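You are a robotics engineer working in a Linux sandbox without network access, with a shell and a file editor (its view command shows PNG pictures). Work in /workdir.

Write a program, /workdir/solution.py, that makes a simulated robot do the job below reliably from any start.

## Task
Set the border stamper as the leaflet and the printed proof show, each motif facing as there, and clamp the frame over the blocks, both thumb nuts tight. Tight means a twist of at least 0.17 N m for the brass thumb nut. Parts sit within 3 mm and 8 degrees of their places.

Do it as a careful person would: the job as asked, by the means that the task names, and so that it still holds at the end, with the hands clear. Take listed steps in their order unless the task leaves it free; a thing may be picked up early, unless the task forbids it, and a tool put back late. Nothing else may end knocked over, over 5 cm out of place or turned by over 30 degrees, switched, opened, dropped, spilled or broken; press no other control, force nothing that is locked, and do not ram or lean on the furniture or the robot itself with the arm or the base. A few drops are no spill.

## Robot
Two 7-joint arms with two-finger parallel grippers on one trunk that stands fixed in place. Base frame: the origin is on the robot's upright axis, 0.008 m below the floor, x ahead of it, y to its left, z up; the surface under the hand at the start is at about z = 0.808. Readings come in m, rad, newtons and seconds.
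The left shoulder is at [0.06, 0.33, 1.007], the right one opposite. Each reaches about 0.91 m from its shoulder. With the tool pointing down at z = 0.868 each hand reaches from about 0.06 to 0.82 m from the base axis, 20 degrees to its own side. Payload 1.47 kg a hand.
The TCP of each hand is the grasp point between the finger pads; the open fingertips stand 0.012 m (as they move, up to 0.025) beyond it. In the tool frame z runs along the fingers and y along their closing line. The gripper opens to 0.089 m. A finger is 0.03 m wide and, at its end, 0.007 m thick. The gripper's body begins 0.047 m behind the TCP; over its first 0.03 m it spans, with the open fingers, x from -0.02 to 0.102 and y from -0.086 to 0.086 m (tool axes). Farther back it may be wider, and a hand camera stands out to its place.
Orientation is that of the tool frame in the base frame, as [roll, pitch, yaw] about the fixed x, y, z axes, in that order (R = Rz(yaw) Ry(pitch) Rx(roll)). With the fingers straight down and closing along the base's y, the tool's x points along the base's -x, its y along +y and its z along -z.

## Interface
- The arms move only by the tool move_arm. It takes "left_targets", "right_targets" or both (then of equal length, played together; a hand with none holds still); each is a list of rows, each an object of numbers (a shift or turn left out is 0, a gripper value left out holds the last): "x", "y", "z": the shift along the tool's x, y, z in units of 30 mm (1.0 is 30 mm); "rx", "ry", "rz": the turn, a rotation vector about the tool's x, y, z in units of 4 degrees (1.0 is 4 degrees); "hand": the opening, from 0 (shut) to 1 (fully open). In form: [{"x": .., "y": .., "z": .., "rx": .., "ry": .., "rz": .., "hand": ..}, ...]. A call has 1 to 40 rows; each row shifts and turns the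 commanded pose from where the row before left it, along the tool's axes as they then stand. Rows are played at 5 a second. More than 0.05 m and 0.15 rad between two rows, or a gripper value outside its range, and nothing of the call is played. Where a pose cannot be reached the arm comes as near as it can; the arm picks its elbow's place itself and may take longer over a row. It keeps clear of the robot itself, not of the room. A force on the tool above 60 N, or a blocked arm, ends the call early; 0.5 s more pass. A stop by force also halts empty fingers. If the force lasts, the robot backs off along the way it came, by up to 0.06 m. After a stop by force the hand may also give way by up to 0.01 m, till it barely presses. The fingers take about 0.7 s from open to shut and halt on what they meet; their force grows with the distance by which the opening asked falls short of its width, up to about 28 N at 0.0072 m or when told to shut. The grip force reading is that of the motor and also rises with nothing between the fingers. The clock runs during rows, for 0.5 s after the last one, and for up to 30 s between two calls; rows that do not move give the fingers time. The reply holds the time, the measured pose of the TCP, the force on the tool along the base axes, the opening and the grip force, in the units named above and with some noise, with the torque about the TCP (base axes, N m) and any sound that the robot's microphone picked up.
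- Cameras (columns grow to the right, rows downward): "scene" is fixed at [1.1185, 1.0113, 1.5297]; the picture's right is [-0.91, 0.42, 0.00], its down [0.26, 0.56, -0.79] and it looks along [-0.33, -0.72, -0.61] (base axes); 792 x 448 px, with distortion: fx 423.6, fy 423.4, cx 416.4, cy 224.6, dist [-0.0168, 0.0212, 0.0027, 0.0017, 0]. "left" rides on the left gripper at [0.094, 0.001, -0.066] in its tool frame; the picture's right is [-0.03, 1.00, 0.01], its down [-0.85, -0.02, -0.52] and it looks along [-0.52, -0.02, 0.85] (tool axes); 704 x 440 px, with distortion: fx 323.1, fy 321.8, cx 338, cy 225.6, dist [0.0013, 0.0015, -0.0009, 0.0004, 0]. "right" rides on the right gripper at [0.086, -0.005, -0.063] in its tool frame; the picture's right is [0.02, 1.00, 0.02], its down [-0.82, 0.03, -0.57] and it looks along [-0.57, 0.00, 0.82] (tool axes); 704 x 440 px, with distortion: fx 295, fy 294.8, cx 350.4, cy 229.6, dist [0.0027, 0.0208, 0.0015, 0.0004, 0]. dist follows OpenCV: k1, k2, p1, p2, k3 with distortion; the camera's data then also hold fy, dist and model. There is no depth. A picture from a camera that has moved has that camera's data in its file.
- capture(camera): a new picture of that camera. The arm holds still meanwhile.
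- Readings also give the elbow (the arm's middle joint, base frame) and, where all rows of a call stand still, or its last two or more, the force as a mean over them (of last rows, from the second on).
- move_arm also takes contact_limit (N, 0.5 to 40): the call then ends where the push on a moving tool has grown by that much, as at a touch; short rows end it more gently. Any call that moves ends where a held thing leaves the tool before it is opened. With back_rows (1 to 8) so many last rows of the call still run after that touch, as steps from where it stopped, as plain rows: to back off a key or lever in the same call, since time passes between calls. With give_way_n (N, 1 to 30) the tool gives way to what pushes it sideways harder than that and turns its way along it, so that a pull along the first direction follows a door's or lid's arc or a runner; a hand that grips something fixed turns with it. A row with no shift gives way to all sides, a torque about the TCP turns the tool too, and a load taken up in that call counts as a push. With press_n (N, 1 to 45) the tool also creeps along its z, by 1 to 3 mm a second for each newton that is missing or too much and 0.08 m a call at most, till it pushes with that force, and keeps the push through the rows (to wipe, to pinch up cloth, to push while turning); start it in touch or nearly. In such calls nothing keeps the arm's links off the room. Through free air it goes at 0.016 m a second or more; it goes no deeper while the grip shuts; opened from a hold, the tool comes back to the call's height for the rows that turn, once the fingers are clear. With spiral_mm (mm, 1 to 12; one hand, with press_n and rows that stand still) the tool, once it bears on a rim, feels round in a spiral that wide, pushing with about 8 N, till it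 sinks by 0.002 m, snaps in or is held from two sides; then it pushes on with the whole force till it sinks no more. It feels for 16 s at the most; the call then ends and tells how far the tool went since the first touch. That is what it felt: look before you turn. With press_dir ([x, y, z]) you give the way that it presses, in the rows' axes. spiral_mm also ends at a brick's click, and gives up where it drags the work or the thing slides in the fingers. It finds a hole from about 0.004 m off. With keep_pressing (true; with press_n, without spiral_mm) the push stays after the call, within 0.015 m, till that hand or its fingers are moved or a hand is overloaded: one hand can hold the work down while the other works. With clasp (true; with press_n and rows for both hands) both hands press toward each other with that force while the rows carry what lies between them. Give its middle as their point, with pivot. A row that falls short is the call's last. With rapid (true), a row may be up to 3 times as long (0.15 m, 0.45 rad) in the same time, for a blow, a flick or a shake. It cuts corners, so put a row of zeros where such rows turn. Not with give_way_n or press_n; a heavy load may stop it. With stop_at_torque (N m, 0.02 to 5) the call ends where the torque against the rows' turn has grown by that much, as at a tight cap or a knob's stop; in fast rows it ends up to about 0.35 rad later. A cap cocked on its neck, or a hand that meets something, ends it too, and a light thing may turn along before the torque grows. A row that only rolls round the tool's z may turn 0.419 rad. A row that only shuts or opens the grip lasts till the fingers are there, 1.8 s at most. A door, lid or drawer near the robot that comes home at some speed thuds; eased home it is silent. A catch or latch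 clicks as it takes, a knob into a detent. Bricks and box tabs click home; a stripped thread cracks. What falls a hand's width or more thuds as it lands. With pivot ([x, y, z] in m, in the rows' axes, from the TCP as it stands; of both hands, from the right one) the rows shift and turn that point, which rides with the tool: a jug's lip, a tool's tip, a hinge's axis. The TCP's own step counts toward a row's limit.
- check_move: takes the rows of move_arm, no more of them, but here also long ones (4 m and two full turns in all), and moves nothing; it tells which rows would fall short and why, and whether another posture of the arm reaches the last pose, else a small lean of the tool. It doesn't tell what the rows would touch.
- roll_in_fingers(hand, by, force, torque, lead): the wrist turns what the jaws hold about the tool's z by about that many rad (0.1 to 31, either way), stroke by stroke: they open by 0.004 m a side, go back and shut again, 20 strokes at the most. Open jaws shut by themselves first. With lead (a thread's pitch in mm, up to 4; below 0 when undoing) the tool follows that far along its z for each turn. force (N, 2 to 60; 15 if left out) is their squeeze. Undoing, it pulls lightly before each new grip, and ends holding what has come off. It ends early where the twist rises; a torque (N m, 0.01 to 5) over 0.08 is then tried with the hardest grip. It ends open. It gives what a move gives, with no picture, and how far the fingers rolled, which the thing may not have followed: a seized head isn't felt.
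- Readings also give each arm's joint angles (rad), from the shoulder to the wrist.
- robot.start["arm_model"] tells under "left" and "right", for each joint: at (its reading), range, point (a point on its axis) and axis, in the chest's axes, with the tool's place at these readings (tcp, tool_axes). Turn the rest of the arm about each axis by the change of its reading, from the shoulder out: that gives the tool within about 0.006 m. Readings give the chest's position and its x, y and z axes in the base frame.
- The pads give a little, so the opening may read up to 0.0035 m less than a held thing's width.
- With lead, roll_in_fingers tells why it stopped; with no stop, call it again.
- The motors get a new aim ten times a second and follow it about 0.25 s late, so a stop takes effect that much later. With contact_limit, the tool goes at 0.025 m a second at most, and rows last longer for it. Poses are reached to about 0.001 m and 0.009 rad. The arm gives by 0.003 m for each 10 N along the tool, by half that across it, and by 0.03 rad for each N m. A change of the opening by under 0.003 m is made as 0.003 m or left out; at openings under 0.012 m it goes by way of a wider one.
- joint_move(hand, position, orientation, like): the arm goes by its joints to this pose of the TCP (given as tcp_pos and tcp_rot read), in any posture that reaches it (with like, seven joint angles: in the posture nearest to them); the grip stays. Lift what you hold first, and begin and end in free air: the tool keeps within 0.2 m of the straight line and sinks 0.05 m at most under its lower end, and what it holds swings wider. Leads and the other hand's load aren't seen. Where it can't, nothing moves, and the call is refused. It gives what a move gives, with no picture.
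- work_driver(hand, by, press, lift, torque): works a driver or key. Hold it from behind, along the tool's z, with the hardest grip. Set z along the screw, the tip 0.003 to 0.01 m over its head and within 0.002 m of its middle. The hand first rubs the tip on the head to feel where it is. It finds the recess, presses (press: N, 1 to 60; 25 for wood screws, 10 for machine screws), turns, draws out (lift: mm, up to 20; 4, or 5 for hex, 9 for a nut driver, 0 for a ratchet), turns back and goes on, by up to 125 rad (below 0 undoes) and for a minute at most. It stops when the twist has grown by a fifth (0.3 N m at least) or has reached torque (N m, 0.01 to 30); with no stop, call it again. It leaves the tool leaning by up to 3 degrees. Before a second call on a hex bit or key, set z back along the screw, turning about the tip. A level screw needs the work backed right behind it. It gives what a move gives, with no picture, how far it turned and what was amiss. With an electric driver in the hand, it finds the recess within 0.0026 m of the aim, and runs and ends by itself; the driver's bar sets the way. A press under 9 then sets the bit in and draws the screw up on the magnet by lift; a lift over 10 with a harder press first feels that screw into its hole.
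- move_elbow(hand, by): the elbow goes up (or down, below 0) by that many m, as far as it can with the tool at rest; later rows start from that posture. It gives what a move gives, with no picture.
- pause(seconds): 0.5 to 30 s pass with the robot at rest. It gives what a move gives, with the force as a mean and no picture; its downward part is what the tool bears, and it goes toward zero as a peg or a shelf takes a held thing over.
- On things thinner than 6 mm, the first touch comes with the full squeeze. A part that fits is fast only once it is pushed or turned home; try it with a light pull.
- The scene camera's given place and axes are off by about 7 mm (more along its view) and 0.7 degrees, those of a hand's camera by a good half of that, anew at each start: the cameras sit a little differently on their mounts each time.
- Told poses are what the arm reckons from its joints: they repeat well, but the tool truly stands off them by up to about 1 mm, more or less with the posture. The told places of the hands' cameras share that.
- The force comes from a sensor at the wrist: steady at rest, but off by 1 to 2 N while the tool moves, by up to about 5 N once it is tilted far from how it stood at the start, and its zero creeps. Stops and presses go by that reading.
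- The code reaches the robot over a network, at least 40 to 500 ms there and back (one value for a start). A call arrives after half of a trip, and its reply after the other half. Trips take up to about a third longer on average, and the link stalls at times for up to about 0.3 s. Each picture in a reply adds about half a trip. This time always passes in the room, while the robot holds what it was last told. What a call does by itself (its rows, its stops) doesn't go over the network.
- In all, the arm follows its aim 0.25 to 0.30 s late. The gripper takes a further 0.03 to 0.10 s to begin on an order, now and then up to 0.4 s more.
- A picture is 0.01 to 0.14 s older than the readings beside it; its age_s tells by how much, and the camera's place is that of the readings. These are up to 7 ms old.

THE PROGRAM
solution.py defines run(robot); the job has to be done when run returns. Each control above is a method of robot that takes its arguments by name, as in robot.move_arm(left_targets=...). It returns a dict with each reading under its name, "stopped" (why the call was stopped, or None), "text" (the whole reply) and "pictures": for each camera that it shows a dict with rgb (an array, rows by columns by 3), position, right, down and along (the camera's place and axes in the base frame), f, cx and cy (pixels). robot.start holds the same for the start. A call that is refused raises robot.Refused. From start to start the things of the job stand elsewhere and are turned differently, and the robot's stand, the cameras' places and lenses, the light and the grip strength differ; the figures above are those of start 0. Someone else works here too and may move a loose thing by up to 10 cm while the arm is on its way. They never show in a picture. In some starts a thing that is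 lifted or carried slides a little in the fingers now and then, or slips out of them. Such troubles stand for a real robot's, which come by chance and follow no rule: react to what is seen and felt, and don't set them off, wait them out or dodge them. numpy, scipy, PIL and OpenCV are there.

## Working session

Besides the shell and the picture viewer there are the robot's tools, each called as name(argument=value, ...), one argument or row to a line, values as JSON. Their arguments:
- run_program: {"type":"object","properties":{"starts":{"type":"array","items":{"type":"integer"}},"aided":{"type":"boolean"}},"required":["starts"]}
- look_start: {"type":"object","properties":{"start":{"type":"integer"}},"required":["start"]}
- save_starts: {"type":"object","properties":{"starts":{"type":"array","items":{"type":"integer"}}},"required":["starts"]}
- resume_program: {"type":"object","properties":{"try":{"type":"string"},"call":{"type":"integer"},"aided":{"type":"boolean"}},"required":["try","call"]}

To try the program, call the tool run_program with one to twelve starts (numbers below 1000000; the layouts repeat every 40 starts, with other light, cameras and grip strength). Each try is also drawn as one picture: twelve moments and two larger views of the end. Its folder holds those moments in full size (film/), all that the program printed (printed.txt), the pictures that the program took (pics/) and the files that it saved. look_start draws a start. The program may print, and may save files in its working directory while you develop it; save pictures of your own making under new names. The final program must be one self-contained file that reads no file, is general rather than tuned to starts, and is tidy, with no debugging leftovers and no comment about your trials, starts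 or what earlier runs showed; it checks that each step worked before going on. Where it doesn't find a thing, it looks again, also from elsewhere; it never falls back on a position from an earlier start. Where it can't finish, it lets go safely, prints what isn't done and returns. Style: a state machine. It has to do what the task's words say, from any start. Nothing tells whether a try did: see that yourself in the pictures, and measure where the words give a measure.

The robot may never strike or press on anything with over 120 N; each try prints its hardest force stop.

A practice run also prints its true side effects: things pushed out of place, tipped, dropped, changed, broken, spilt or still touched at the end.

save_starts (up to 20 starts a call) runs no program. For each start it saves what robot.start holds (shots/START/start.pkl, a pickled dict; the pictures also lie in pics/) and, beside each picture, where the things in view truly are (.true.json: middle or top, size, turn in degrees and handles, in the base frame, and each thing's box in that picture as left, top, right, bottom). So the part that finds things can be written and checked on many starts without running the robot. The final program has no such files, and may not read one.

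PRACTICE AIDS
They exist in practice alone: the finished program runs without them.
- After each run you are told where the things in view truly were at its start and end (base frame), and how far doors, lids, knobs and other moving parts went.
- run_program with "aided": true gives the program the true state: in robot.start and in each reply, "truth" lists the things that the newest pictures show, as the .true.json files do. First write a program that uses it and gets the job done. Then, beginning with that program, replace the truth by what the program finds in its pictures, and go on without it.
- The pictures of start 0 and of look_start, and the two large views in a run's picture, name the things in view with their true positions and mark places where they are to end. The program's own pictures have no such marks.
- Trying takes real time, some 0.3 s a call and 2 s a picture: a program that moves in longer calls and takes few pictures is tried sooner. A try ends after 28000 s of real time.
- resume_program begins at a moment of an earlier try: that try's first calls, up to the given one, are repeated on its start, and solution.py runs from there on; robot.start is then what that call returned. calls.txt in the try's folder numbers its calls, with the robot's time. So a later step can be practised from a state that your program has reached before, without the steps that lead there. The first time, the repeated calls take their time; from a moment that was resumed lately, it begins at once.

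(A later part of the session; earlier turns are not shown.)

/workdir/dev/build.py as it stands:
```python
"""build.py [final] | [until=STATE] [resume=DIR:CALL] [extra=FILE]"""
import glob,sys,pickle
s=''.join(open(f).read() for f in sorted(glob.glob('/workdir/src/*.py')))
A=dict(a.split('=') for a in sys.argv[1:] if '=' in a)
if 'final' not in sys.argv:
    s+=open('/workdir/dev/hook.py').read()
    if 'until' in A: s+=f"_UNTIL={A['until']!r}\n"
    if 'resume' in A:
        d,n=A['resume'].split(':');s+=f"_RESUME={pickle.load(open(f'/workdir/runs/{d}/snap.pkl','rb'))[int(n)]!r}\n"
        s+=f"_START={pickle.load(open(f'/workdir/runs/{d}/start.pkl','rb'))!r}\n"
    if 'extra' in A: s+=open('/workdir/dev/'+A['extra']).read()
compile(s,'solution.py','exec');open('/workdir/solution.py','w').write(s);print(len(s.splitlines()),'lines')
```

```bash
cd /workdir; ls; ls dev src; wc -l src/*; cat src/70_plan*
```

```text
dev
pics
runs
shots
solution.py
src
src_bak1
src_bak2
src_bak3
src_bak4
src_bak5
src_bak6
src_bak7
src_bak8
src_bak9
start0
view
dev:
P25.pkl
ba.py
ba2.py
both.sh
build.py
cal25.npy
common.py
cupruns.pkl
dims.py
e.py
e1.py
e2.py
e3.py
e4.py
e5.py
ed.py
exp1.py
exp2.py
final_v1.py
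final_v2.py
fit25.pkl
fits.py
hook.py
ik.py
lg
lib.py
lib0.py
map.py
mont.py
o0
o1
o2
stats.py
stats2.py
t.py
t_a.py
t_aim.py
t_aim2.py
t_cup.py
t_edge.py
t_lie.py
t_long.py
t_parts.py
t_plan.py
unused.py
verdict.py
x1.py
x2.py
x3.py
x4.py
x5.py

src:
10_base.py
20_shapes.py
30_view.py
40_find.py
50_hand.py
60_bench.py
70_plan.py
80_work.py
90_job.py
   178 src/10_base.py
   192 src/20_shapes.py
   170 src/30_view.py
   253 src/40_find.py
   281 src/50_hand.py
   143 src/60_bench.py
   340 src/70_plan.py
   442 src/80_work.py
   266 src/90_job.py
  2265 total
# ---------------------------------------------------------------- planning

BETWEEN_HANDS = (0.45, 0.0)
SPARE = 12 * MM
HOVER = 55 * MM
SECOND_CARRY, HANDY = 2.0, 2.4    # costs: of having to take a thing again, and the most that a handy transfer has
UNDERSIDE = np.array([(x, y, 2 * MM * (abs(x) < -HEEL - MM))
                      for x, y in grid(np.linspace(HEEL, -HEEL, 86), (-BED_WIDTH / 2, 0, BED_WIDTH / 2))])


@dataclass(eq=False)
class Grasp:
    """The tool's pose in the axes of the thing that it grips."""
    pose: np.ndarray
    width: float
    cost: float
    seating: float    # the further cost of mounting the thing so
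    give: float = 4 * MM    # how much narrower the thing may prove between the jaws


def grasp(width, lowest, heading, lean, short=0.0, cost=0.0, mounts=False, axes=np.eye(4)):
    """A grasp with the lowest corner of the fingers at that height; mounts tells if the thing can be mounted so.

    A lean below 0 brings the camera low, from where it judges a seat badly.
    Leaning fingers may stay short of the thing's far side, so that they clear the table when it lies on that side.
    """
    height = lowest + 9 * MM * np.cos(lean) + 15 * MM * abs(np.sin(lean))
    pads = axes @ turn(Z * heading) @ tool_pose((-short * np.sign(lean), 0, height), 0, lean)
    seating = 3 * min(lean, 0) ** 2 if mounts else np.inf
    return Grasp(pads @ shift(z=9 * MM - fingertip(width)), width, cost + 0.3 * abs(lean) + 40 * short, seating)


@functools.cache
def grasps_of(kind):
    if kind == "bed":
        return [grasp(BED_WIDTH, 2 * MM, *way, axes=shift(STUDS[1]))
                for way in grid((0, 180), np.arange(-10, 51, 10)) * DEG]
    if kind == "frame":
        return [grasp(FRAME_WIDTH, lowest, *way, cost=12 * abs(x) + 20 * lowest, mounts=lowest > 0, axes=shift(x))
                for lowest, x in grid((1.5, -3), np.arange(-90, 91, 15)) * MM
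                for way in grid((0, 180), np.arange(0, 49, 12)) * DEG]
    headings = np.arange(0, 360, 30 if kind == "nut" else 90)
    ways = [(heading * DEG, lean * DEG, short * MM)
            for heading, lean, short in grid(headings, np.arange(-90, 91, 15), (0, 4.5, 9))
            if not short or abs(lean) > 20 and (kind != "nut" or short < 5 and heading % 180 == 0)]
    over = shift(z=NUT_TOP if kind == "nut" else 8 * MM) @ turn(X * np.pi)
    if kind == "nut":
        return ([grasp(NUT, 8 * MM, *way, mounts=True) for way in ways if not way[1]]
                + [grasp(NUT, 1 * MM, *way) for way in ways]
                + [grasp(NUT, 0.5 * MM, *way, axes=over)
                   for way in ways if not way[2] and not 35 * DEG < abs(way[1]) < 70 * DEG])
    return ([grasp(BODY, FLANGE_TOP + 3.5 * MM, *way, mounts=abs(way[1]) < 50 * DEG and not way[2]) for way in ways]
            + [grasp(FLANGE, -2 * MM, *way, axes=over) for way in ways])


def rough_grasps(part):
    """Grasps from all sides on a part as it lies. The jaws may turn it, the more so the wider it is between them."""
    for heading, lean in grid(np.arange(0, 360, 15), np.arange(0, 51, 10)) * DEG:
        axes = inv(part.pose) @ flat_pose(part.foot, heading)
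        across = apply(inv(axes), part.shape.points)[:, 1]
        width = np.ptp(across)
        axes = axes @ shift(y=across.min() + width / 2)
        yield replace(grasp(width, 2 * MM, 0, lean, cost=60 * width, axes=axes), give=14 * MM)


@functools.cache
def viewpoints():
    """Camera poses a unit away from the origin, which they show a little above the middle; and their headings."""
    ways = grid(*[np.arange(-0.78, 0.8, 0.13)] * 2, np.arange(0, 360, 20) * DEG)
    sights = unit(raised(ways[:, :2], 1))
    return np.array([shift(*sight) @ turn(swing(Z, sight)) @ turn(Z * (heading - np.pi / 2)) @ turn(X * (np.pi - 0.12))
                     for sight, heading in zip(sights, ways[:, 2])]), ways[:, 2]


def awkwardness(hand, tools, above=HOVER):
    """The cost of tool poses and of the poses above them; infinite where they are not to be had."""
    tilt, slope = np.arccos(np.clip(-tools[..., 2, 2], -1, 1)), np.arcsin(np.clip(abs(tools[..., 2, 1]), 0, 1))
    costs, sound = np.full(tilt.shape, np.inf), (tilt < 56 * DEG) & (slope < 25 * DEG) & (tools[..., 2, 0] > -0.55)
    ease = np.minimum(hand.arm.ease(tools[sound]), hand.arm.ease(lifted(tools[sound], above)))
    costs[sound] = np.where(ease > 0, (tilt + 3 * slope)[sound] + 0.6 * (1 - ease) ** 2, np.inf)
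    return costs


@dataclass
class Place:
    """A pose for a thing, and what speaks against it; a seat on the bed has a key."""
    pose: np.ndarray
    cost: float = 0.0
    key: object = None


@dataclass
class Transfer:
    """A way to carry a thing to a place."""
    hand: Hand
    grasp: Grasp
    place: Place
    cost: float


class Planner:
    """Chooses hands, grasps and places."""

    def __init__(self, bench, hands):
        self.bench, self.hands = bench, hands
        self.chance = np.random.default_rng(0)    # keeps a stop that led nowhere from being chosen for ever
        for hand in hands:
            hand.arm.tall_things = [Bench.LEAFLET.at(bench.home)]

    def rests(self, thing, shunned=(), tilts=(0, 25)):
        """Places at which a loose thing can be let go; it settles upright or on its side."""
        if thing.kind == "frame":
            return [Place(self.bench.proof.pose @ flat_pose((x, 25 * MM, REST_TOP), yaw), abs(x) * 5)
                    for x, yaw in grid((0, 15 * MM, 30 * MM), (0, np.pi))]
        shape, rests = SHAPES[thing.kind], []
        spots = self.bench.free_spots(thing, shunned)
        for tilt, yaw, side in grid(tilts, np.arange(0, 360, 30), np.arange(0, 360, 90)) * DEG:
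            if tilt or not side:
                pose = turn(Z * yaw) @ turn(Y * tilt) @ turn(Z * side) @ shift(*-shape.middle)
                pose = lifted(pose, 6 * MM * (tilt > 102 * DEG) - apply(pose, shape.points)[:, 2].min())
                rests += [Place(flat_pose(spot, yaw_of(self.bench.home)) @ pose, cost + 2 * tilt)
                          for spot, cost in spots]
        return rests

    def transfer(self, thing, goals, active, stop_tilts=(), shunned=(), more_grasps=()):
        """The best way to take a thing to a goal, or else to a stop, with one of the tilts, from which there is one."""
        grasps = [*grasps_of(thing.kind), *more_grasps]
        grips = np.array([one.pose for one in grasps])
        obstacles, clapper = self.bench.obstacles(thing), self.bench.clapper

        def cramp(pose, index):
            boxes = placed(hand_boxes(grasps[index].width + SPARE), pose @ grips[index])
            room, risk = clearance(boxes, obstacles), -clearance(boxes, [clapper]) / (15 * MM)
            return np.inf if room < 0 else max(1 - room / (4 * MM), 0) + max(risk, 0)

        def costs_at(places):
            poses, costs = np.array([place.pose for place in places]), np.array([place.cost for place in places])
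            return np.array([awkwardness(hand, poses[:, None] @ grips) + costs[:, None] for hand in self.hands])

        def cheapest(places, costs):
            least, choice = np.inf, None
            for hand, place, index in zip(*np.unravel_index(np.argsort(costs, None)[:400], costs.shape)):
                if costs[hand, place, index] >= least:
                    break
                cost = costs[hand, place, index] + cramp(places[place].pose, index)
                if cost < least:
                    least, choice = cost, Transfer(self.hands[hand], grasps[index], places[place], cost)
            return choice

        if not goals:
            return None
        picking = costs_at([Place(thing.pose)])
        for costs, hand in zip(picking, self.hands):
            rolls = hand.arm.posture(thing.pose @ grips)[0][:, 6]
            costs += 0.05 * abs(rolls - hand.read("joint angles")[6]) if hand is active else 0.6
        for index in np.flatnonzero(np.isfinite(picking).any((0, 1))):
            picking[..., index] += cramp(thing.pose, index) + grasps[index].cost
        putting = costs_at(goals) + [0 if goals[0].key is None else one.seating for one in grasps]
        direct = cheapest(goals, picking + putting)
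        stops = self.rests(thing, shunned, stop_tilts) if stop_tilts and not direct else []
        if not stops:
            return direct
        onward = putting.min(1) + SECOND_CARRY
        for hand, index in np.argwhere(np.isfinite(onward)):
            onward[hand, index] += cramp(goals[putting[hand, :, index].argmin()].pose, index) + grasps[index].cost
        poses = np.array([stop.pose for stop in stops])
        tips = poses[:, None] @ np.array([one.pose @ shift(z=fingertip(one.width + SPARE)) for one in grasps])
        digging = tips[..., 2, 3] - abs(tips[..., 2, 0]) * FINGER_WIDTH / 2 < self.bench.level(place_of(poses))[:, None]
        stopping = np.where(digging, np.inf, costs_at(stops) + self.chance.uniform(0, 0.2, (len(stops), 1)))
        return cheapest(stops, picking + stopping + (stopping + onward[:, None]).min((0, 2))[:, None])

    def seats(self, kind, wanted):
        """The places on the bed for a kind of thing; wanted holds things by their keys, posed in the bed's axes."""
        return [Place(self.bench.bed.pose @ pose, key=key)
                for key, seat in wanted.items() if seat.kind == kind for pose in like_poses(kind, seat.pose)]

    def aside(self, part, active, shunned, wanted=None):
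        """The best way to get a part out of the shunned boxes: into a wanted seat that is handy, or onto a free spot.

        There it is stood upright; else laid on its side as a step towards that; else, taken anyhow, laid as it lies.
        """
        seating = wanted and self.transfer(part, self.seats(part.kind, wanted), active)
        if seating and seating.cost < HANDY:
            return seating
        upright = [replace(rest, cost=rest.cost + SECOND_CARRY) for rest in self.rests(part, shunned)]
        as_it_lies = [Place(flat_pose(spot, yaw) @ shift(*-part.foot) @ part.pose, cost + 3 * SECOND_CARRY)
                      for spot, cost in self.bench.free_spots(part, shunned) for yaw in np.arange(0, 360, 30) * DEG]
        return (self.transfer(part, upright, active, (90, 105) if part.kind == "nut" else (100, 120), shunned)
                or self.transfer(part, as_it_lies, active, more_grasps=rough_grasps(part)))

    def unloading(self, hand):
        """A pose in which the hand can put its load down as it holds it."""
        thing = Thing(hand.load.kind, hand.pose @ hand.load.pose)
        options = [(awkwardness(hand, rest.pose @ inv(hand.load.pose)) + rest.cost, rest.pose)
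                   for rest in self.rests(thing)]
        for cost, pose in sorted(options, key=lambda option: option[0]):
            boxes = placed(hand_boxes(hand.opening + SPARE), pose @ inv(hand.load.pose))
            if np.isfinite(cost) and clearance(boxes, self.bench.obstacles()) > 0:
                return pose
        raise Setback(f"there is no room for the {thing.kind}")

    def ascent(self, hand):
        """Poses by which the hand rises clear of the table; where there is room, it draws a part in from the brink."""
        bench, start = self.bench, hand.pose
        by = np.clip(bench.home[2, 3] + 0.11 - start[2, 3], 0, HOVER)
        if hand.load and hand.load.kind != "frame":
            boxes, obstacles = hand.boxes(), bench.obstacles()
            for inward, share in grid(np.arange(bench.BRINK - bench.inland(place_of(start)), 0.01, -0.025), (0.3, 0.6)):
                stops = [lifted(start, share * by), lifted(shift(*bench.edge[:3, 1] * inward) @ start, by)]
                room = min(clearance(placed(boxes, pose), obstacles) for pose in hand.way(*stops, 0.008))
                if room > 7 * MM and hand.arm.ease(stops[1]) > 0:
                    return stops
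        return [lifted(start, by / 2), hand.arm.drawn_in(lifted(start, by))]

    def route(self, hand, goal, opening=None):
        """Poses by which the hand gets to a goal: the lowest way that is clear and within reach."""
        def over(pose, z):
            return hand.arm.drawn_in(at_height(pose, max(pose[2, 3], z)))

        def room(pose):
            return clearance(placed(boxes, pose), obstacles)

        boxes, obstacles, routes = hand.boxes(opening), self.bench.obstacles(), []
        wanted = min(12 * MM, room(hand.pose) - MM, room(goal) - MM)
        for rise in (0, 0.025, 0.06, 0.12, 0.22):
            z = min(hand.pose[2, 3], goal[2, 3]) + rise
            stops = [over(hand.pose, z), over(goal, z)][:2 * bool(rise)] + [goal]
            poses = hand.path(stops, 0.02)
            flaw = max(wanted - min(map(room, poses)), 0) - 0.01 * min(hand.arm.ease(np.array(poses)).min() + 0.15, 0)
            if flaw <= 0:
                return stops
            routes.append((flaw, stops))
        return min(routes, key=lambda route: route[0])[1]

    def outlook(self, target, fineness, active, earlier=()):
        """A hand and its pose for a picture of the target, that fine per pixel, from another side than earlier ones."""
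        cameras, headings = viewpoints()
        sights, options = place_of(cameras), []
        costs = 2 * (1 - sights[:, 2]) + 0.2 * abs(wrap(headings - yaw_of(self.bench.home) - np.pi / 2)) ** 2
        for view in earlier:
            apart = np.arccos((sights @ unit(place_of(view.camera) - target)).clip(-1, 1))
            costs = costs + 12 * (25 * DEG - apart).clip(0, None)
        for hand in self.hands:
            tools = cameras @ inv(hand.mount)
            tools[:, :3, 3] += target + sights * (fineness * hand.focal - 1)
            ease = hand.arm.ease(tools)
            folded = (0.3 - hand.arm.posture(tools)[0][:, 1]).clip(0, None)
            total = costs + 0.4 * (1 - ease) ** 2 + folded + 0.8 * (hand is not active)
            options += [(total[k], hand, tools[k]) for k in np.flatnonzero((ease > 0.1) & (tools[:, 2, 2] < -0.45))]
        obstacles = self.bench.obstacles() + [Bench.LOW_CLUTTER.at(self.bench.home)]
        for _, hand, tool in sorted(options, key=lambda option: option[0]):
            if clearance(placed(hand_boxes(OPEN), tool), obstacles) > 15 * MM:
                return hand, tool
        return None

    def pitched_bed(self, pose, pitch):
        """The bed over a level pose, with its near end raised by that angle, let down till it touches."""
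        pose = pose @ shift(HEEL) @ turn(-Y * pitch) @ shift(-HEEL)
        underside = apply(pose, UNDERSIDE)
        return lifted(pose, (self.bench.level(underside) - underside[:, 2]).max())

    def resting_bed(self, pose):
        """The bed as it comes to lie at a place, maybe with one end on a board."""
        poses = [self.pitched_bed(levelled(pose), pitch) for pitch in np.arange(0, 3, 0.05) * DEG]
        return min(poses, key=lambda one: one[2, 3])

    def raised_bed(self, pose, share):
        """The bed with its near end raised, by that share of what it takes to clear block board and clapper."""
        pitch = 3 * DEG
        for box, room in ((self.bench.board, 6 * MM), (self.bench.clapper, 14 * MM * (UNDERSIDE[:, 0] > POCKETS[-1]))):
            above = UNDERSIDE[box.distance(apply(pose, UNDERSIDE), 2) < room, 0]
            pitch = max(pitch, np.arctan2(box.high[2] + 2 * MM, above.min(initial=1) - HEEL))
        return self.pitched_bed(pose, min(pitch, 13 * DEG) * share)

    def haul(self, start, goal):
        """Poses of the bed as it is raised at its near end, swung about its heel, slid, swung again and lowered."""
        heels = [apply(pose, HEEL * X) for pose in (start, goal)]
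        run = (heels[1] - heels[0]) * np.sign((heels[1] - heels[0]) @ start[:3, 0])
        course = np.arctan2(run[1], run[0]) if np.linalg.norm(run) > 0.1 else yaw_of(start)
        lying = min(tilt_of(start) / tilt_of(self.raised_bed(levelled(start), 1)), 1)
        stages = np.array([(*heels[end][:2], wrap(yaw - course), share) for end, yaw, share in (
            (0, yaw_of(start), lying), (0, yaw_of(start), 1), (0, course, 1),
            (1, course, 1), (1, yaw_of(goal), 1), (1, yaw_of(goal), 0))])
        steps = [stages[:1]] + [np.linspace(a, b, int(np.linalg.norm((b - a) * (1, 1, 0.4, 0.08)) / 0.008) + 2)[1:]
                                for a, b in zip(stages, stages[1:])]
        return np.array([self.raised_bed(flat_pose((x, y, 0), course + yaw) @ shift(-HEEL), share)
                         for x, y, yaw, share in np.concatenate(steps)])

    def hauler(self, poses):
        """The cost of taking the bed through the poses, and the hand and grasp that do it best."""
        options = [(awkwardness(hand, poses[::3] @ one.pose, 0.02).max() + one.cost, hand, one)
                   for hand in self.hands for one in grasps_of("bed")]
        beside = [box for box in self.bench.fixtures() + self.bench.frame_boxes() if box is not self.bench.board]

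        def cramped(cost, hand, one):
            boxes = placed(hand_boxes(one.width), one.pose) + SHAPES["bed"].boxes[:1]
            room = min(clearance(placed(boxes, pose), beside) for pose in [*poses[4::4], poses[-1]])
            return cost + max(1 - room / (10 * MM), 0) ** 2 * 4, hand, one

        options.sort(key=lambda option: option[0])
        return min([cramped(*option) for option in options[:3] if np.isfinite(option[0])] or options,
                   key=lambda option: option[0])

    def lane(self, poses):
        """Boxes round all that the bed and the fingers sweep."""
        swept = [Box.slab(BED_LENGTH + 0.03, BED_WIDTH + 0.03, -6 * MM, 0.1),
                 Box.slab(0.08, 0.11, -6 * MM, 0.1, STUDS[1])]
        return [box.at(pose) for pose in [*poses[::3], poses[-1]] for box in swept]

    def discomfort(self, pose):
        """The cost of working with the bed at a pose; infinite unless it lies firm and both studs are within reach."""
        bench, along = self.bench, np.arange(0, 0.1, 0.004)
        spots = apply(pose, raised(grid(along, (-10 * MM, 10 * MM)), 0)[:, None] * [(1, 1, 0), (-1, 1, 0)])
        firm = along[(bench.board.distance(spots, 2) < 0).reshape(len(along), -1).all(1)].max(initial=0)
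        studs = apply(pose, [(x, 0, 0.075) for x in STUDS])
        ease = np.max([[hand.arm.ease(hand.arm.plumb(stud)) for stud in studs] for hand in self.hands], 0).min()
        if firm < 45 * MM or ease < 0 or bench.near_cup(studs[1], 0.11) or bench.clapper.distance(studs[1], 2) < 0.05:
            return np.inf
        return 3 * (1 - firm / 0.1) ** 2 + 2 * (1 - ease) ** 2

    def work_place(self):
        """A pose for the bed across the block board, with its heel off the board; None if it can be taken to none."""
        bench, options = self.bench, []
        for x, y, yaw in grid(np.arange(0.1, 0.22, 0.012), np.arange(-0.024, 0.025, 0.008), np.arange(-39, 7, 3) * DEG):
            pose = bench.home @ flat_pose((x, y, 0), yaw) @ shift(-HEEL)
            if bench.board.distance(apply(pose, UNDERSIDE[:3]), 2).min() > 38 * MM:
                strip = Box.slab(BED_LENGTH + 0.06, BED_WIDTH + 0.06, 0, 0.1).at(pose)
                crowd = sum(strip.distance(part.middle, 2) < 0 for part in bench.loose)
                squeeze = max(1 - clearance(placed(SHAPES["bed"].boxes, pose), [bench.proof]) / (12 * MM), 0)
                options.append((self.discomfort(pose) + 0.15 * crowd + 4 * squeeze + 15 * abs(y), pose))
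        least, choice = np.inf, None
        for rank, (cost, pose) in enumerate(sorted(options, key=lambda option: option[0])):
            if cost >= least or rank > 25 and least < cost + 3:
                break
            cost += self.hauler(self.haul(bench.bed.pose, pose))[0]
            if cost < least:
                least, choice = cost, pose
        return choice
```

```bash
cd /workdir; python dev/build.py final; cmp solution.py dev/final_v2.py && echo same; cat src/50_hand.py
```

```text
2265 lines
same
# ---------------------------------------------------------------- the arms

OPEN = 0.089
FINGER_WIDTH = 0.031


def fingertip(opening):
    """How far the fingertips stand beyond the TCP; they ride on swinging links."""
    return np.sqrt(0.055 ** 2 - (opening / 2 - 0.0089) ** 2) - 0.0297


def finger_boxes(opening):
    """Tips, shanks and links of both fingers, in the tool's axes."""
    tip = fingertip(opening)
    return [Box.slab(FINGER_WIDTH, outer - inner, tip - back, tip - front,
                     y=side * (opening + inner + outer) / 2)
            for side in (1, -1)
            for inner, outer, front, back in ((0, 0.007, 0, 0.007), (0, 0.014, 0.007, 0.037),
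                                              (0, 0.024, 0.037, 0.05), (0, 0.045, 0.05, 0.08))]


def hand_boxes(opening):
    """Fingers, body, camera and wrist."""
    return finger_boxes(opening) + [Box.slab(0.05, 0.1 + 0.8 * opening, -0.08, -0.047),
                                    Box.slab(0.11, 0.1, -0.11, -0.047, x=0.055), Box.slab(0.1, 0.1, -0.3, -0.077)]


def finger_shape(opening):
    """The edges of the fingers that stand against the background in the hand's camera."""
    shape, tip = Shape("fingers", MM), fingertip(opening) * Z
    for side, path in itertools.product((1, -1), ([(-14, 0, -20), (-14, 0, -5)], [(-10, 0, -1.9), (10, 0, -1.9)],
                                                  [(15, 2.2, -2), (15, 6.8, -2)], [(15, 7.1, -3), (15, 7.1, -15)])):
        shape.line((np.array(path) * MM + opening / 2 * Y) * (1, side, 1) + tip)
    return shape


def tool_pose(position, heading, lean=0.0):
    """The tool pointing down, its camera side towards heading, its fingers leaning out that way."""
    return flat_pose(position, heading) @ turn(X * np.pi) @ turn(Y * lean)


class Arm:
    """Tells the posture in which an arm, with its elbow up, holds the tool at a pose."""

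    def __init__(self, model, chest):
        points, axes = np.array(model["point"]), np.array(model["axis"])
        tool_z = unit(np.array(model["tcp"]) - points[6])
        hand = np.array(model["tcp"]) - points[5]
        self.shoulder = points[1] + chest
        self.upper = np.linalg.norm(points[3] - points[1])
        self.fore = np.linalg.norm(points[5] - points[3])
        self.hand_length = hand @ tool_z
        self.hand_offset = np.linalg.norm(np.cross(hand, tool_z))
        self.upper_kink = np.arccos(abs(unit(points[3] - points[1]) @ axes[2]))
        self.fore_kink = np.arccos(abs(unit(points[5] - points[3]) @ axes[4]))
        self.sense = np.sign(axes[6] @ tool_z)
        self.tall_things = []

    def posture(self, poses):
        """Joint angles, and the way from shoulder to wrist."""
        tool_x, tool_z = poses[..., :3, 0], poses[..., :3, 2]
        flange = place_of(poses) - self.hand_length * tool_z - self.shoulder
        forearm = unit(flange * (1, 1, 0))
        for _ in range(8):
            outward = unit(forearm - dot(forearm, tool_z)[..., None] * tool_z)
            wrist = flange - self.hand_offset * outward
            span = np.linalg.norm(wrist, axis=-1)
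            rise = np.arcsin(wrist[..., 2] / span)
            drop = rise - self._corner(self.fore, span, self.upper) - self.fore_kink
            ahead = unit(wrist * (1, 1, 0))
            forearm = ahead * np.cos(drop)[..., None] + Z * np.sin(drop)[..., None]
        lift = rise + self._corner(self.upper, span, self.fore) + self.upper_kink
        side = np.cross(Z, ahead)
        joints = np.stack([
            self.sense * np.arctan2(ahead[..., 1], ahead[..., 0]),
            np.pi / 2 - lift,
            np.zeros_like(lift),
            lift - drop,
            self.sense * np.arctan2(dot(tool_z, side), dot(tool_z, np.cross(side, forearm))),
            np.arccos(np.clip(dot(forearm, tool_z), -1, 1)),
            self.sense * np.arctan2(dot(np.cross(outward, tool_x), tool_z), dot(outward, tool_x))], -1)
        return joints, wrist

    @staticmethod
    def _corner(a, b, opposite):
        return np.arccos(np.clip((a * a + b * b - opposite * opposite) / (2 * a * b), -1, 1))

    def plumb(self, position):
        """The tool pointing straight down, with the wrist in the middle of its range."""
        return tool_pose(position, np.arctan2(*(position - self.shoulder)[1::-1]))

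    def ease(self, poses):
        """1 for a pose well within reach, falling through 0 at the limits and where the wrist nears a tall thing."""
        joints, wrist = self.posture(poses)
        span = np.linalg.norm(wrist, axis=-1)
        margins = [(self.upper + self.fore - 0.009 - span) / 0.04, (span - 0.17) / 0.05,
                   (joints[..., 5] - 0.3) / 0.3, (1.7 - abs(joints[..., 4])) / 0.5,
                   (2.75 - abs(joints[..., 6])) / 0.7]
        for back in (self.hand_length / 2, self.hand_length):
            to_other = self.shoulder * (1, -1, 1) - place_of(poses) + back * poses[..., :3, 2]
            margins.append((np.linalg.norm(to_other[..., :2], axis=-1) - 0.25) / 0.05)
        margins += [(box.distance(self.shoulder + wrist) - 0.145) / 0.04 for box in self.tall_things]
        return np.minimum(np.min(margins, axis=0), 1)

    def drawn_in(self, pose):
        """The pose, brought as far towards the shoulder as it takes to be within reach."""
        inward = unit((self.shoulder - place_of(pose)) * (1, 1, 0))
        poses = np.array([shift(*inward * by) @ pose for by in np.arange(0, 0.2, 0.005)])
        return poses[np.argmax(self.ease(poses) > -0.1)]


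def camera_pose(picture):
    axes = np.array([picture[axis] for axis in ("right", "down", "along")]).T
    return shift(*picture["position"]) @ turn(Rotation.from_matrix(axes).as_rotvec())


class Hand:
    """Moves one hand and keeps its latest readings; load is what it holds, posed in the tool's axes."""

    def __init__(self, robot, name):
        self.robot, self.name, self.reading = robot, name, robot.start
        self.arm = Arm(robot.start["arm_model"][name], np.array(robot.start["chest position"]))
        self.side = np.sign(self.arm.shoulder[1])
        self.rest = tool_pose((0.25, self.side * 0.52, 1.17), self.side * 0.8)
        self.ready = tool_pose((0.45, self.side * 0.33, 1.18), 0)
        self.finger_pictures = [robot.start["pictures"][name]]
        self.focal = self.finger_pictures[0]["f"]
        self.told_mount = self.mount = inv(self.pose) @ camera_pose(self.finger_pictures[0])
        self.load = None

    def read(self, key):
        return np.array(self.reading[f"{self.name}_{key}"])

    @property
    def pose(self):
        return shift(*self.read("tcp_pos")) @ turn(Rotation.from_euler("xyz", self.read("tcp_rot")).as_rotvec())

    @property
    def opening(self):
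        return float(self.read("grip_width"))

    @property
    def twisted(self):
        """Whether the shoulder has wound far off the posture that Arm reckons with."""
        return abs(self.read("joint angles")[0] - self.arm.posture(self.pose)[0][0]) > 1.3

    def untwist(self):
        self.call("joint_move", hand=self.name, position=place_of(self.ready).tolist(),
                  orientation=Rotation.from_matrix(self.ready[:3, :3]).as_euler("xyz").tolist(),
                  like=self.arm.posture(self.ready)[0].tolist())

    def raise_elbow(self):
        """Left to itself, the elbow sags sideways from move to move, till the forearm meets tall things."""
        side = unit(np.cross(Z, self.arm.posture(self.pose)[1]))
        if abs((self.read("elbow") - self.arm.shoulder) @ side) > 0.06:
            with contextlib.suppress(self.robot.Refused):
                self.call("move_elbow", hand=self.name, by=0.2)

    def call(self, control, **arguments):
        self.reading = getattr(self.robot, control)(**arguments)
        return self.reading["stopped"]

    def rows(self, rows, **options):
        return self.call("move_arm", **{f"{self.name}_targets": rows}, **options)

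    def follow(self, poses, opening=None, **options):
        """Runs through closely spaced poses; gives the reason if it was stopped."""
        rows = []
        for before, after in zip([self.pose] + poses, poses):
            step = inv(before) @ after
            values = np.r_[place_of(step) / 0.03, turn_of(step) / (4 * DEG)]
            rows.append(dict(zip(("x", "y", "z", "rx", "ry", "rz"), map(float, values))))
        if opening is not None:
            rows[0]["hand"] = float(min(opening / OPEN, 1))
        for first in range(0, len(rows), 40):
            stopped = self.rows(rows[first:first + 40], **options)
            if stopped:
                return stopped
        return None

    def way(self, start, goal, pace=0.04, roll=None):
        """Poses from start to goal, turning the way round that the wrist's range allows."""
        lean = swing(start[:3, 2], goal[:3, 2])
        twist = turn_of(inv(turn(lean) @ start) @ goal)[2]
        rolls = self.arm.posture(np.array([start, goal]))[0][:, 6]
        wanted = self.arm.sense * (rolls[1] - (rolls[0] if roll is None else roll))
        twist = wanted + wrap(twist - wanted)
        travel = place_of(goal) - place_of(start)
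        count = int(np.ceil(max(np.linalg.norm(travel) / pace, np.hypot(np.linalg.norm(lean), twist) / 0.14, 1)))
        rotation = shift(*-place_of(start)) @ start
        return [shift(*place_of(start) + s * travel) @ turn(s * lean) @ rotation @ turn(s * twist * Z)
                for s in np.arange(1, count + 1) / count]

    def path(self, goals, pace):
        poses = self.way(self.pose, goals[0], pace, self.read("joint angles")[6])
        return poses + [pose for start, goal in zip(goals, goals[1:]) for pose in self.way(start, goal, pace)]

    def move(self, *goals, pace=0.04, opening=None, **options):
        """Goes through free air by straight legs."""
        stopped = self.follow(self.path(goals, pace), opening, **options)
        if not stopped and 0.012 < gap(self.pose, goals[-1])[0] < 0.04:
            stopped = self.follow(self.path(goals[-1:], 0.005), contact_limit=5)
        distance, angle = gap(self.pose, goals[-1])
        if stopped:
            raise Setback(stopped)
        if distance > 0.012 or angle > 0.08:
            raise Shortfall(f"the {self.name} hand did not arrive")
        self.raise_elbow()

    def settle(self, goal):
        """Corrects what is left of a move's error."""
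        for _ in range(4):
            distance, angle = gap(self.pose, goal)
            sideways = gap(at_height(self.pose, goal[2, 3]), goal)[0]
            if sideways < 0.7 * MM and distance < 2 * MM and angle < 0.012:
                return
            self.move(goal, pace=0.01)

    def feel(self, *goals, force=3.0, pace=0.003):
        """Goes slowly by straight legs; tells whether it touched something on the way."""
        return bool(self.follow(self.path(goals, pace), contact_limit=force))

    def feel_round(self):
        """Presses down in a spiral till the load sinks into a hole."""
        self.rows([{}] * 3, press_n=8, spiral_mm=3, press_dir=(-self.pose[2, :3]).tolist())

    def grip(self, opening):
        self.rows([{"hand": float(min(opening / OPEN, 1))}])

    def roll(self, by, lead, force=15, **options):
        """Turns what is between the fingers; gives how far they rolled and whether the twist stopped them.

        The hand creeps up or down as it rolls, so it is brought back to the thread's height now and then.
        """
        rolled, stopped, height = 0.0, None, self.pose[2, 3]
        for _ in range(int(abs(by) / 6) + 1):
            if stopped or rolled > abs(by) - 0.2:
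                break
            stroke = float(np.sign(by) * min(abs(by) - rolled, 10))
            stopped = self.call("roll_in_fingers", hand=self.name, by=stroke, force=force, lead=lead / MM, **options)
            if stopped and "torque" not in stopped:
                raise Setback(stopped)
            rolled += abs(self.reading["fingers rolled"])
            on_thread = at_height(self.pose, height - lead * rolled / (2 * np.pi))
            if gap(self.pose, on_thread)[0] > MM:
                self.feel(on_thread)
        return rolled, bool(stopped)

    @property
    def squeezes(self):
        return self.read("gripper_force") > 6

    @property
    def holds(self):
        return self.load is not None and self.squeezes

    def check_hold(self):
        if not self.holds:
            raise Setback(f"the {self.load.kind} has slipped out of the fingers")

    def boxes(self, opening=None):
        """Hand and load, in the tool's axes; with an opening, also the hand as it will be then."""
        later = hand_boxes(opening) if opening else []
        return hand_boxes(self.opening) + later + (self.load.boxes if self.load else [])

    def look(self):
        self.call("pause", seconds=0.5)
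        picture = self.robot.capture(camera=self.name)["pictures"][self.name]
        if self.opening > OPEN - 0.6 * MM and len(self.finger_pictures) < 4:
            self._calibrate(picture)
        return View(picture, self.pose @ self.mount, placed(finger_boxes(self.opening), self.pose))

    def _calibrate(self, picture):
        """Finds how the camera truly sits, by the open fingers in the mean of several pictures."""
        self.finger_pictures.append(picture)
        mean = dict(picture, rgb=np.mean([other["rgb"] for other in self.finger_pictures], 0))
        views, fingers = [View(mean, self.told_mount)], finger_shape(self.opening)
        rough = search(fingers, np.eye(4), views, leeway(5, 5), sigmas=(6, 4, 3, 2, 1.4, 1, 0, 0))
        self.mount = inv(refine(fingers, rough, views, leeway(3, 3, 0.25, 0.25))) @ self.told_mount
```

run_program(
  starts=[1001,1004],
)

```text
start 1001: the program ran to its end; ended at 1579 s after 469 calls; force stops 0; side effects: none; picture: runs/067_start1001/film.png
truly, at the start (base frame, m): stamper bed middle [0.746, 0.228, 0.811], turned -131.0 degrees; green leaf block middle [0.515, -0.031, 0.813], turned -74.0 degrees; blue flower block middle [0.621, -0.007, 0.805], turned -115.0 degrees; green leaf block middle [0.442, -0.066, 0.813], turned 91.0 degrees; yellow diamond block middle [0.466, -0.204, 0.805], turned -124.0 degrees; red heart block middle [0.538, -0.121, 0.805], turned 164.0 degrees; yellow diamond block middle [0.572, -0.077, 0.805], turned -27.0 degrees; green leaf block middle [0.303, -0.121, 0.805], turned 88.0 degrees; blue flower block middle [0.549, 0.097, 0.81], turned 55.0 degrees; green leaf block middle [0.556, 0.031, 0.813], turned -104.0 degrees; clamp frame middle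 [0.653, 0.284, 0.814], turned -130.0 degrees; brass thumb nut middle [0.325, -0.016, 0.806], turned -126.0 degrees; brass thumb nut middle [0.372, -0.063, 0.809], turned 57.0 degrees; filling cup middle [0.526, -0.365, 0.841], turned -1.0 degrees; trigger middle [0.617, -0.403, 0.943], turned to -0.0 degrees (shut 0.0, open 17.0); block board middle [0.472, -0.007, 0.797], turned -128.0 degrees
truly, at the end (base frame, m): stamper bed middle [0.75, 0.229, 0.811], turned -131.0 degrees; green leaf block middle [0.711, 0.183, 0.815], turned 49.0 degrees; blue flower block middle [0.691, 0.161, 0.815], turned 139.0 degrees; green leaf block middle [0.79, 0.274, 0.815], turned -131.0 degrees; yellow diamond block middle [0.73, 0.206, 0.815], turned 49.0 degrees; red heart block middle [0.75, 0.229, 0.815], turned -131.0 degrees; yellow diamond block middle [0.77, 0.251, 0.815], turned 49.0 degrees; green leaf block middle [0.829, 0.319, 0.815], turned 49.0 degrees; blue flower block middle [0.81, 0.297, 0.815], turned 49.0 degrees; green leaf block middle [0.672, 0.138, 0.815], turned -131.0 degrees; clamp frame middle [0.75, 0.229, 0.814], turned -131.0 degrees; brass thumb nut middle [0.646, 0.109, 0.825], turned -122.0 degrees; brass thumb nut middle [0.854, 0.348, 0.825], turned -127.0 degrees; trigger middle [0.617, -0.403, 0.943], turned to -0.0 degrees (shut 0.0, open 17.0)
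truly, parts that move: trigger turns from 0 (shut) to 17 (open) degrees: -0 at the start, -0 to -0 on the way, -0 at the end; filler flap turns from 0 (shut) to 125 (open) degrees: 0 at the start, 0 to 0 on the way, 0 at the end; spray button slides from 0 (shut) to 5 (open) mm: -0 at the start, -0 to -0 on the way, -0 at the end; steam dial turns from 0 (shut) to 120 (open) degrees: 0 at the start, 0 to 0 on the way, 0 at the end; heat dial turns from 0 (shut) to 270 (open) degrees: 0 at the start, 0 to 0 on the way, 0 at the end
The stamper is set and clamped.

start 1004: the program ran to its end; ended at 2044 s after 718 calls; force stops 0; side effects: none; picture: runs/067_start1004/film.png
truly, at the start (base frame, m): stamper bed middle [0.414, 0.577, 0.814], turned -91.0 degrees; green leaf block middle [0.265, 0.34, 0.808], turned 138.0 degrees; blue flower block middle [0.377, 0.228, 0.816], turned 28.0 degrees; green leaf block middle [0.446, 0.227, 0.816], turned -79.0 degrees; yellow diamond block middle [0.403, 0.344, 0.808], turned 168.0 degrees; red heart block middle [0.473, 0.016, 0.808], turned -112.0 degrees; yellow diamond block middle [0.431, 0.169, 0.816], turned 154.0 degrees; green leaf block middle [0.474, 0.138, 0.816], turned -125.0 degrees; blue flower block middle [0.383, 0.159, 0.816], turned -71.0 degrees; green leaf block middle [0.489, 0.297, 0.808], turned -64.0 degrees; clamp frame middle [0.301, 0.559, 0.813], turned -116.0 degrees; brass thumb nut middle [0.336, 0.169, 0.811], turned 116.0 degrees; brass thumb nut middle [0.315, 0.097, 0.811], turned 76.0 degrees; filling cup middle [0.552, -0.016, 0.844], turned 121.0 degrees; trigger middle [0.701, 0.022, 0.946], turned to -0.0 degrees (shut 0.0, open 17.0); spray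 button middle [0.646, 0.637, 0.939], slid to -0.0 (shut 0.0, open 0.005)
truly, at the end (base frame, m): stamper bed middle [0.411, 0.581, 0.814], turned -90.0 degrees; green leaf block middle [0.411, 0.521, 0.818], turned 90.0 degrees; blue flower block middle [0.411, 0.491, 0.818], turned 0.0 degrees; green leaf block middle [0.412, 0.641, 0.818], turned -91.0 degrees; yellow diamond block middle [0.412, 0.611, 0.818], turned -90.0 degrees; red heart block middle [0.411, 0.581, 0.818], turned -91.0 degrees; yellow diamond block middle [0.412, 0.552, 0.818], turned -90.0 degrees; green leaf block middle [0.411, 0.461, 0.818], turned -90.0 degrees; blue flower block middle [0.412, 0.671, 0.818], turned 180.0 degrees; green leaf block middle [0.412, 0.701, 0.818], turned 90.0 degrees; clamp frame middle [0.412, 0.58, 0.816], turned -90.0 degrees; brass thumb nut middle [0.41, 0.423, 0.828], turned -25.0 degrees; brass thumb nut middle [0.413, 0.739, 0.828], turned 165.0 degrees; proof board middle [0.303, 0.559, 0.804], turned -88.0 degrees
truly, parts that move: trigger turns from 0 (shut) to 17 (open) degrees: -0 at the start, -0 to -0 on the way, -0 at the end; spray button slides from 0 (shut) to 5 (open) mm: -0 at the start, -0 to -0 on the way, -0 at the end; steam dial turns from 0 (shut) to 120 (open) degrees: 0 at the start, 0 to 0 on the way, 0 at the end; filler flap turns from 0 (shut) to 125 (open) degrees: 0 at the start, 0 to 0 on the way, 0 at the end; heat dial turns from 0 (shut) to 270 (open) degrees: 0 at the start, 0 to 0 on the way, 0 at the end
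CLEAR_LANE: the fingers did not get hold of the leaf
CLEAR_LANE: stopped in row 10 (left hand): the held thing left the tool; the commanded pose is now the measured one
The stamper is set and clamped.
```

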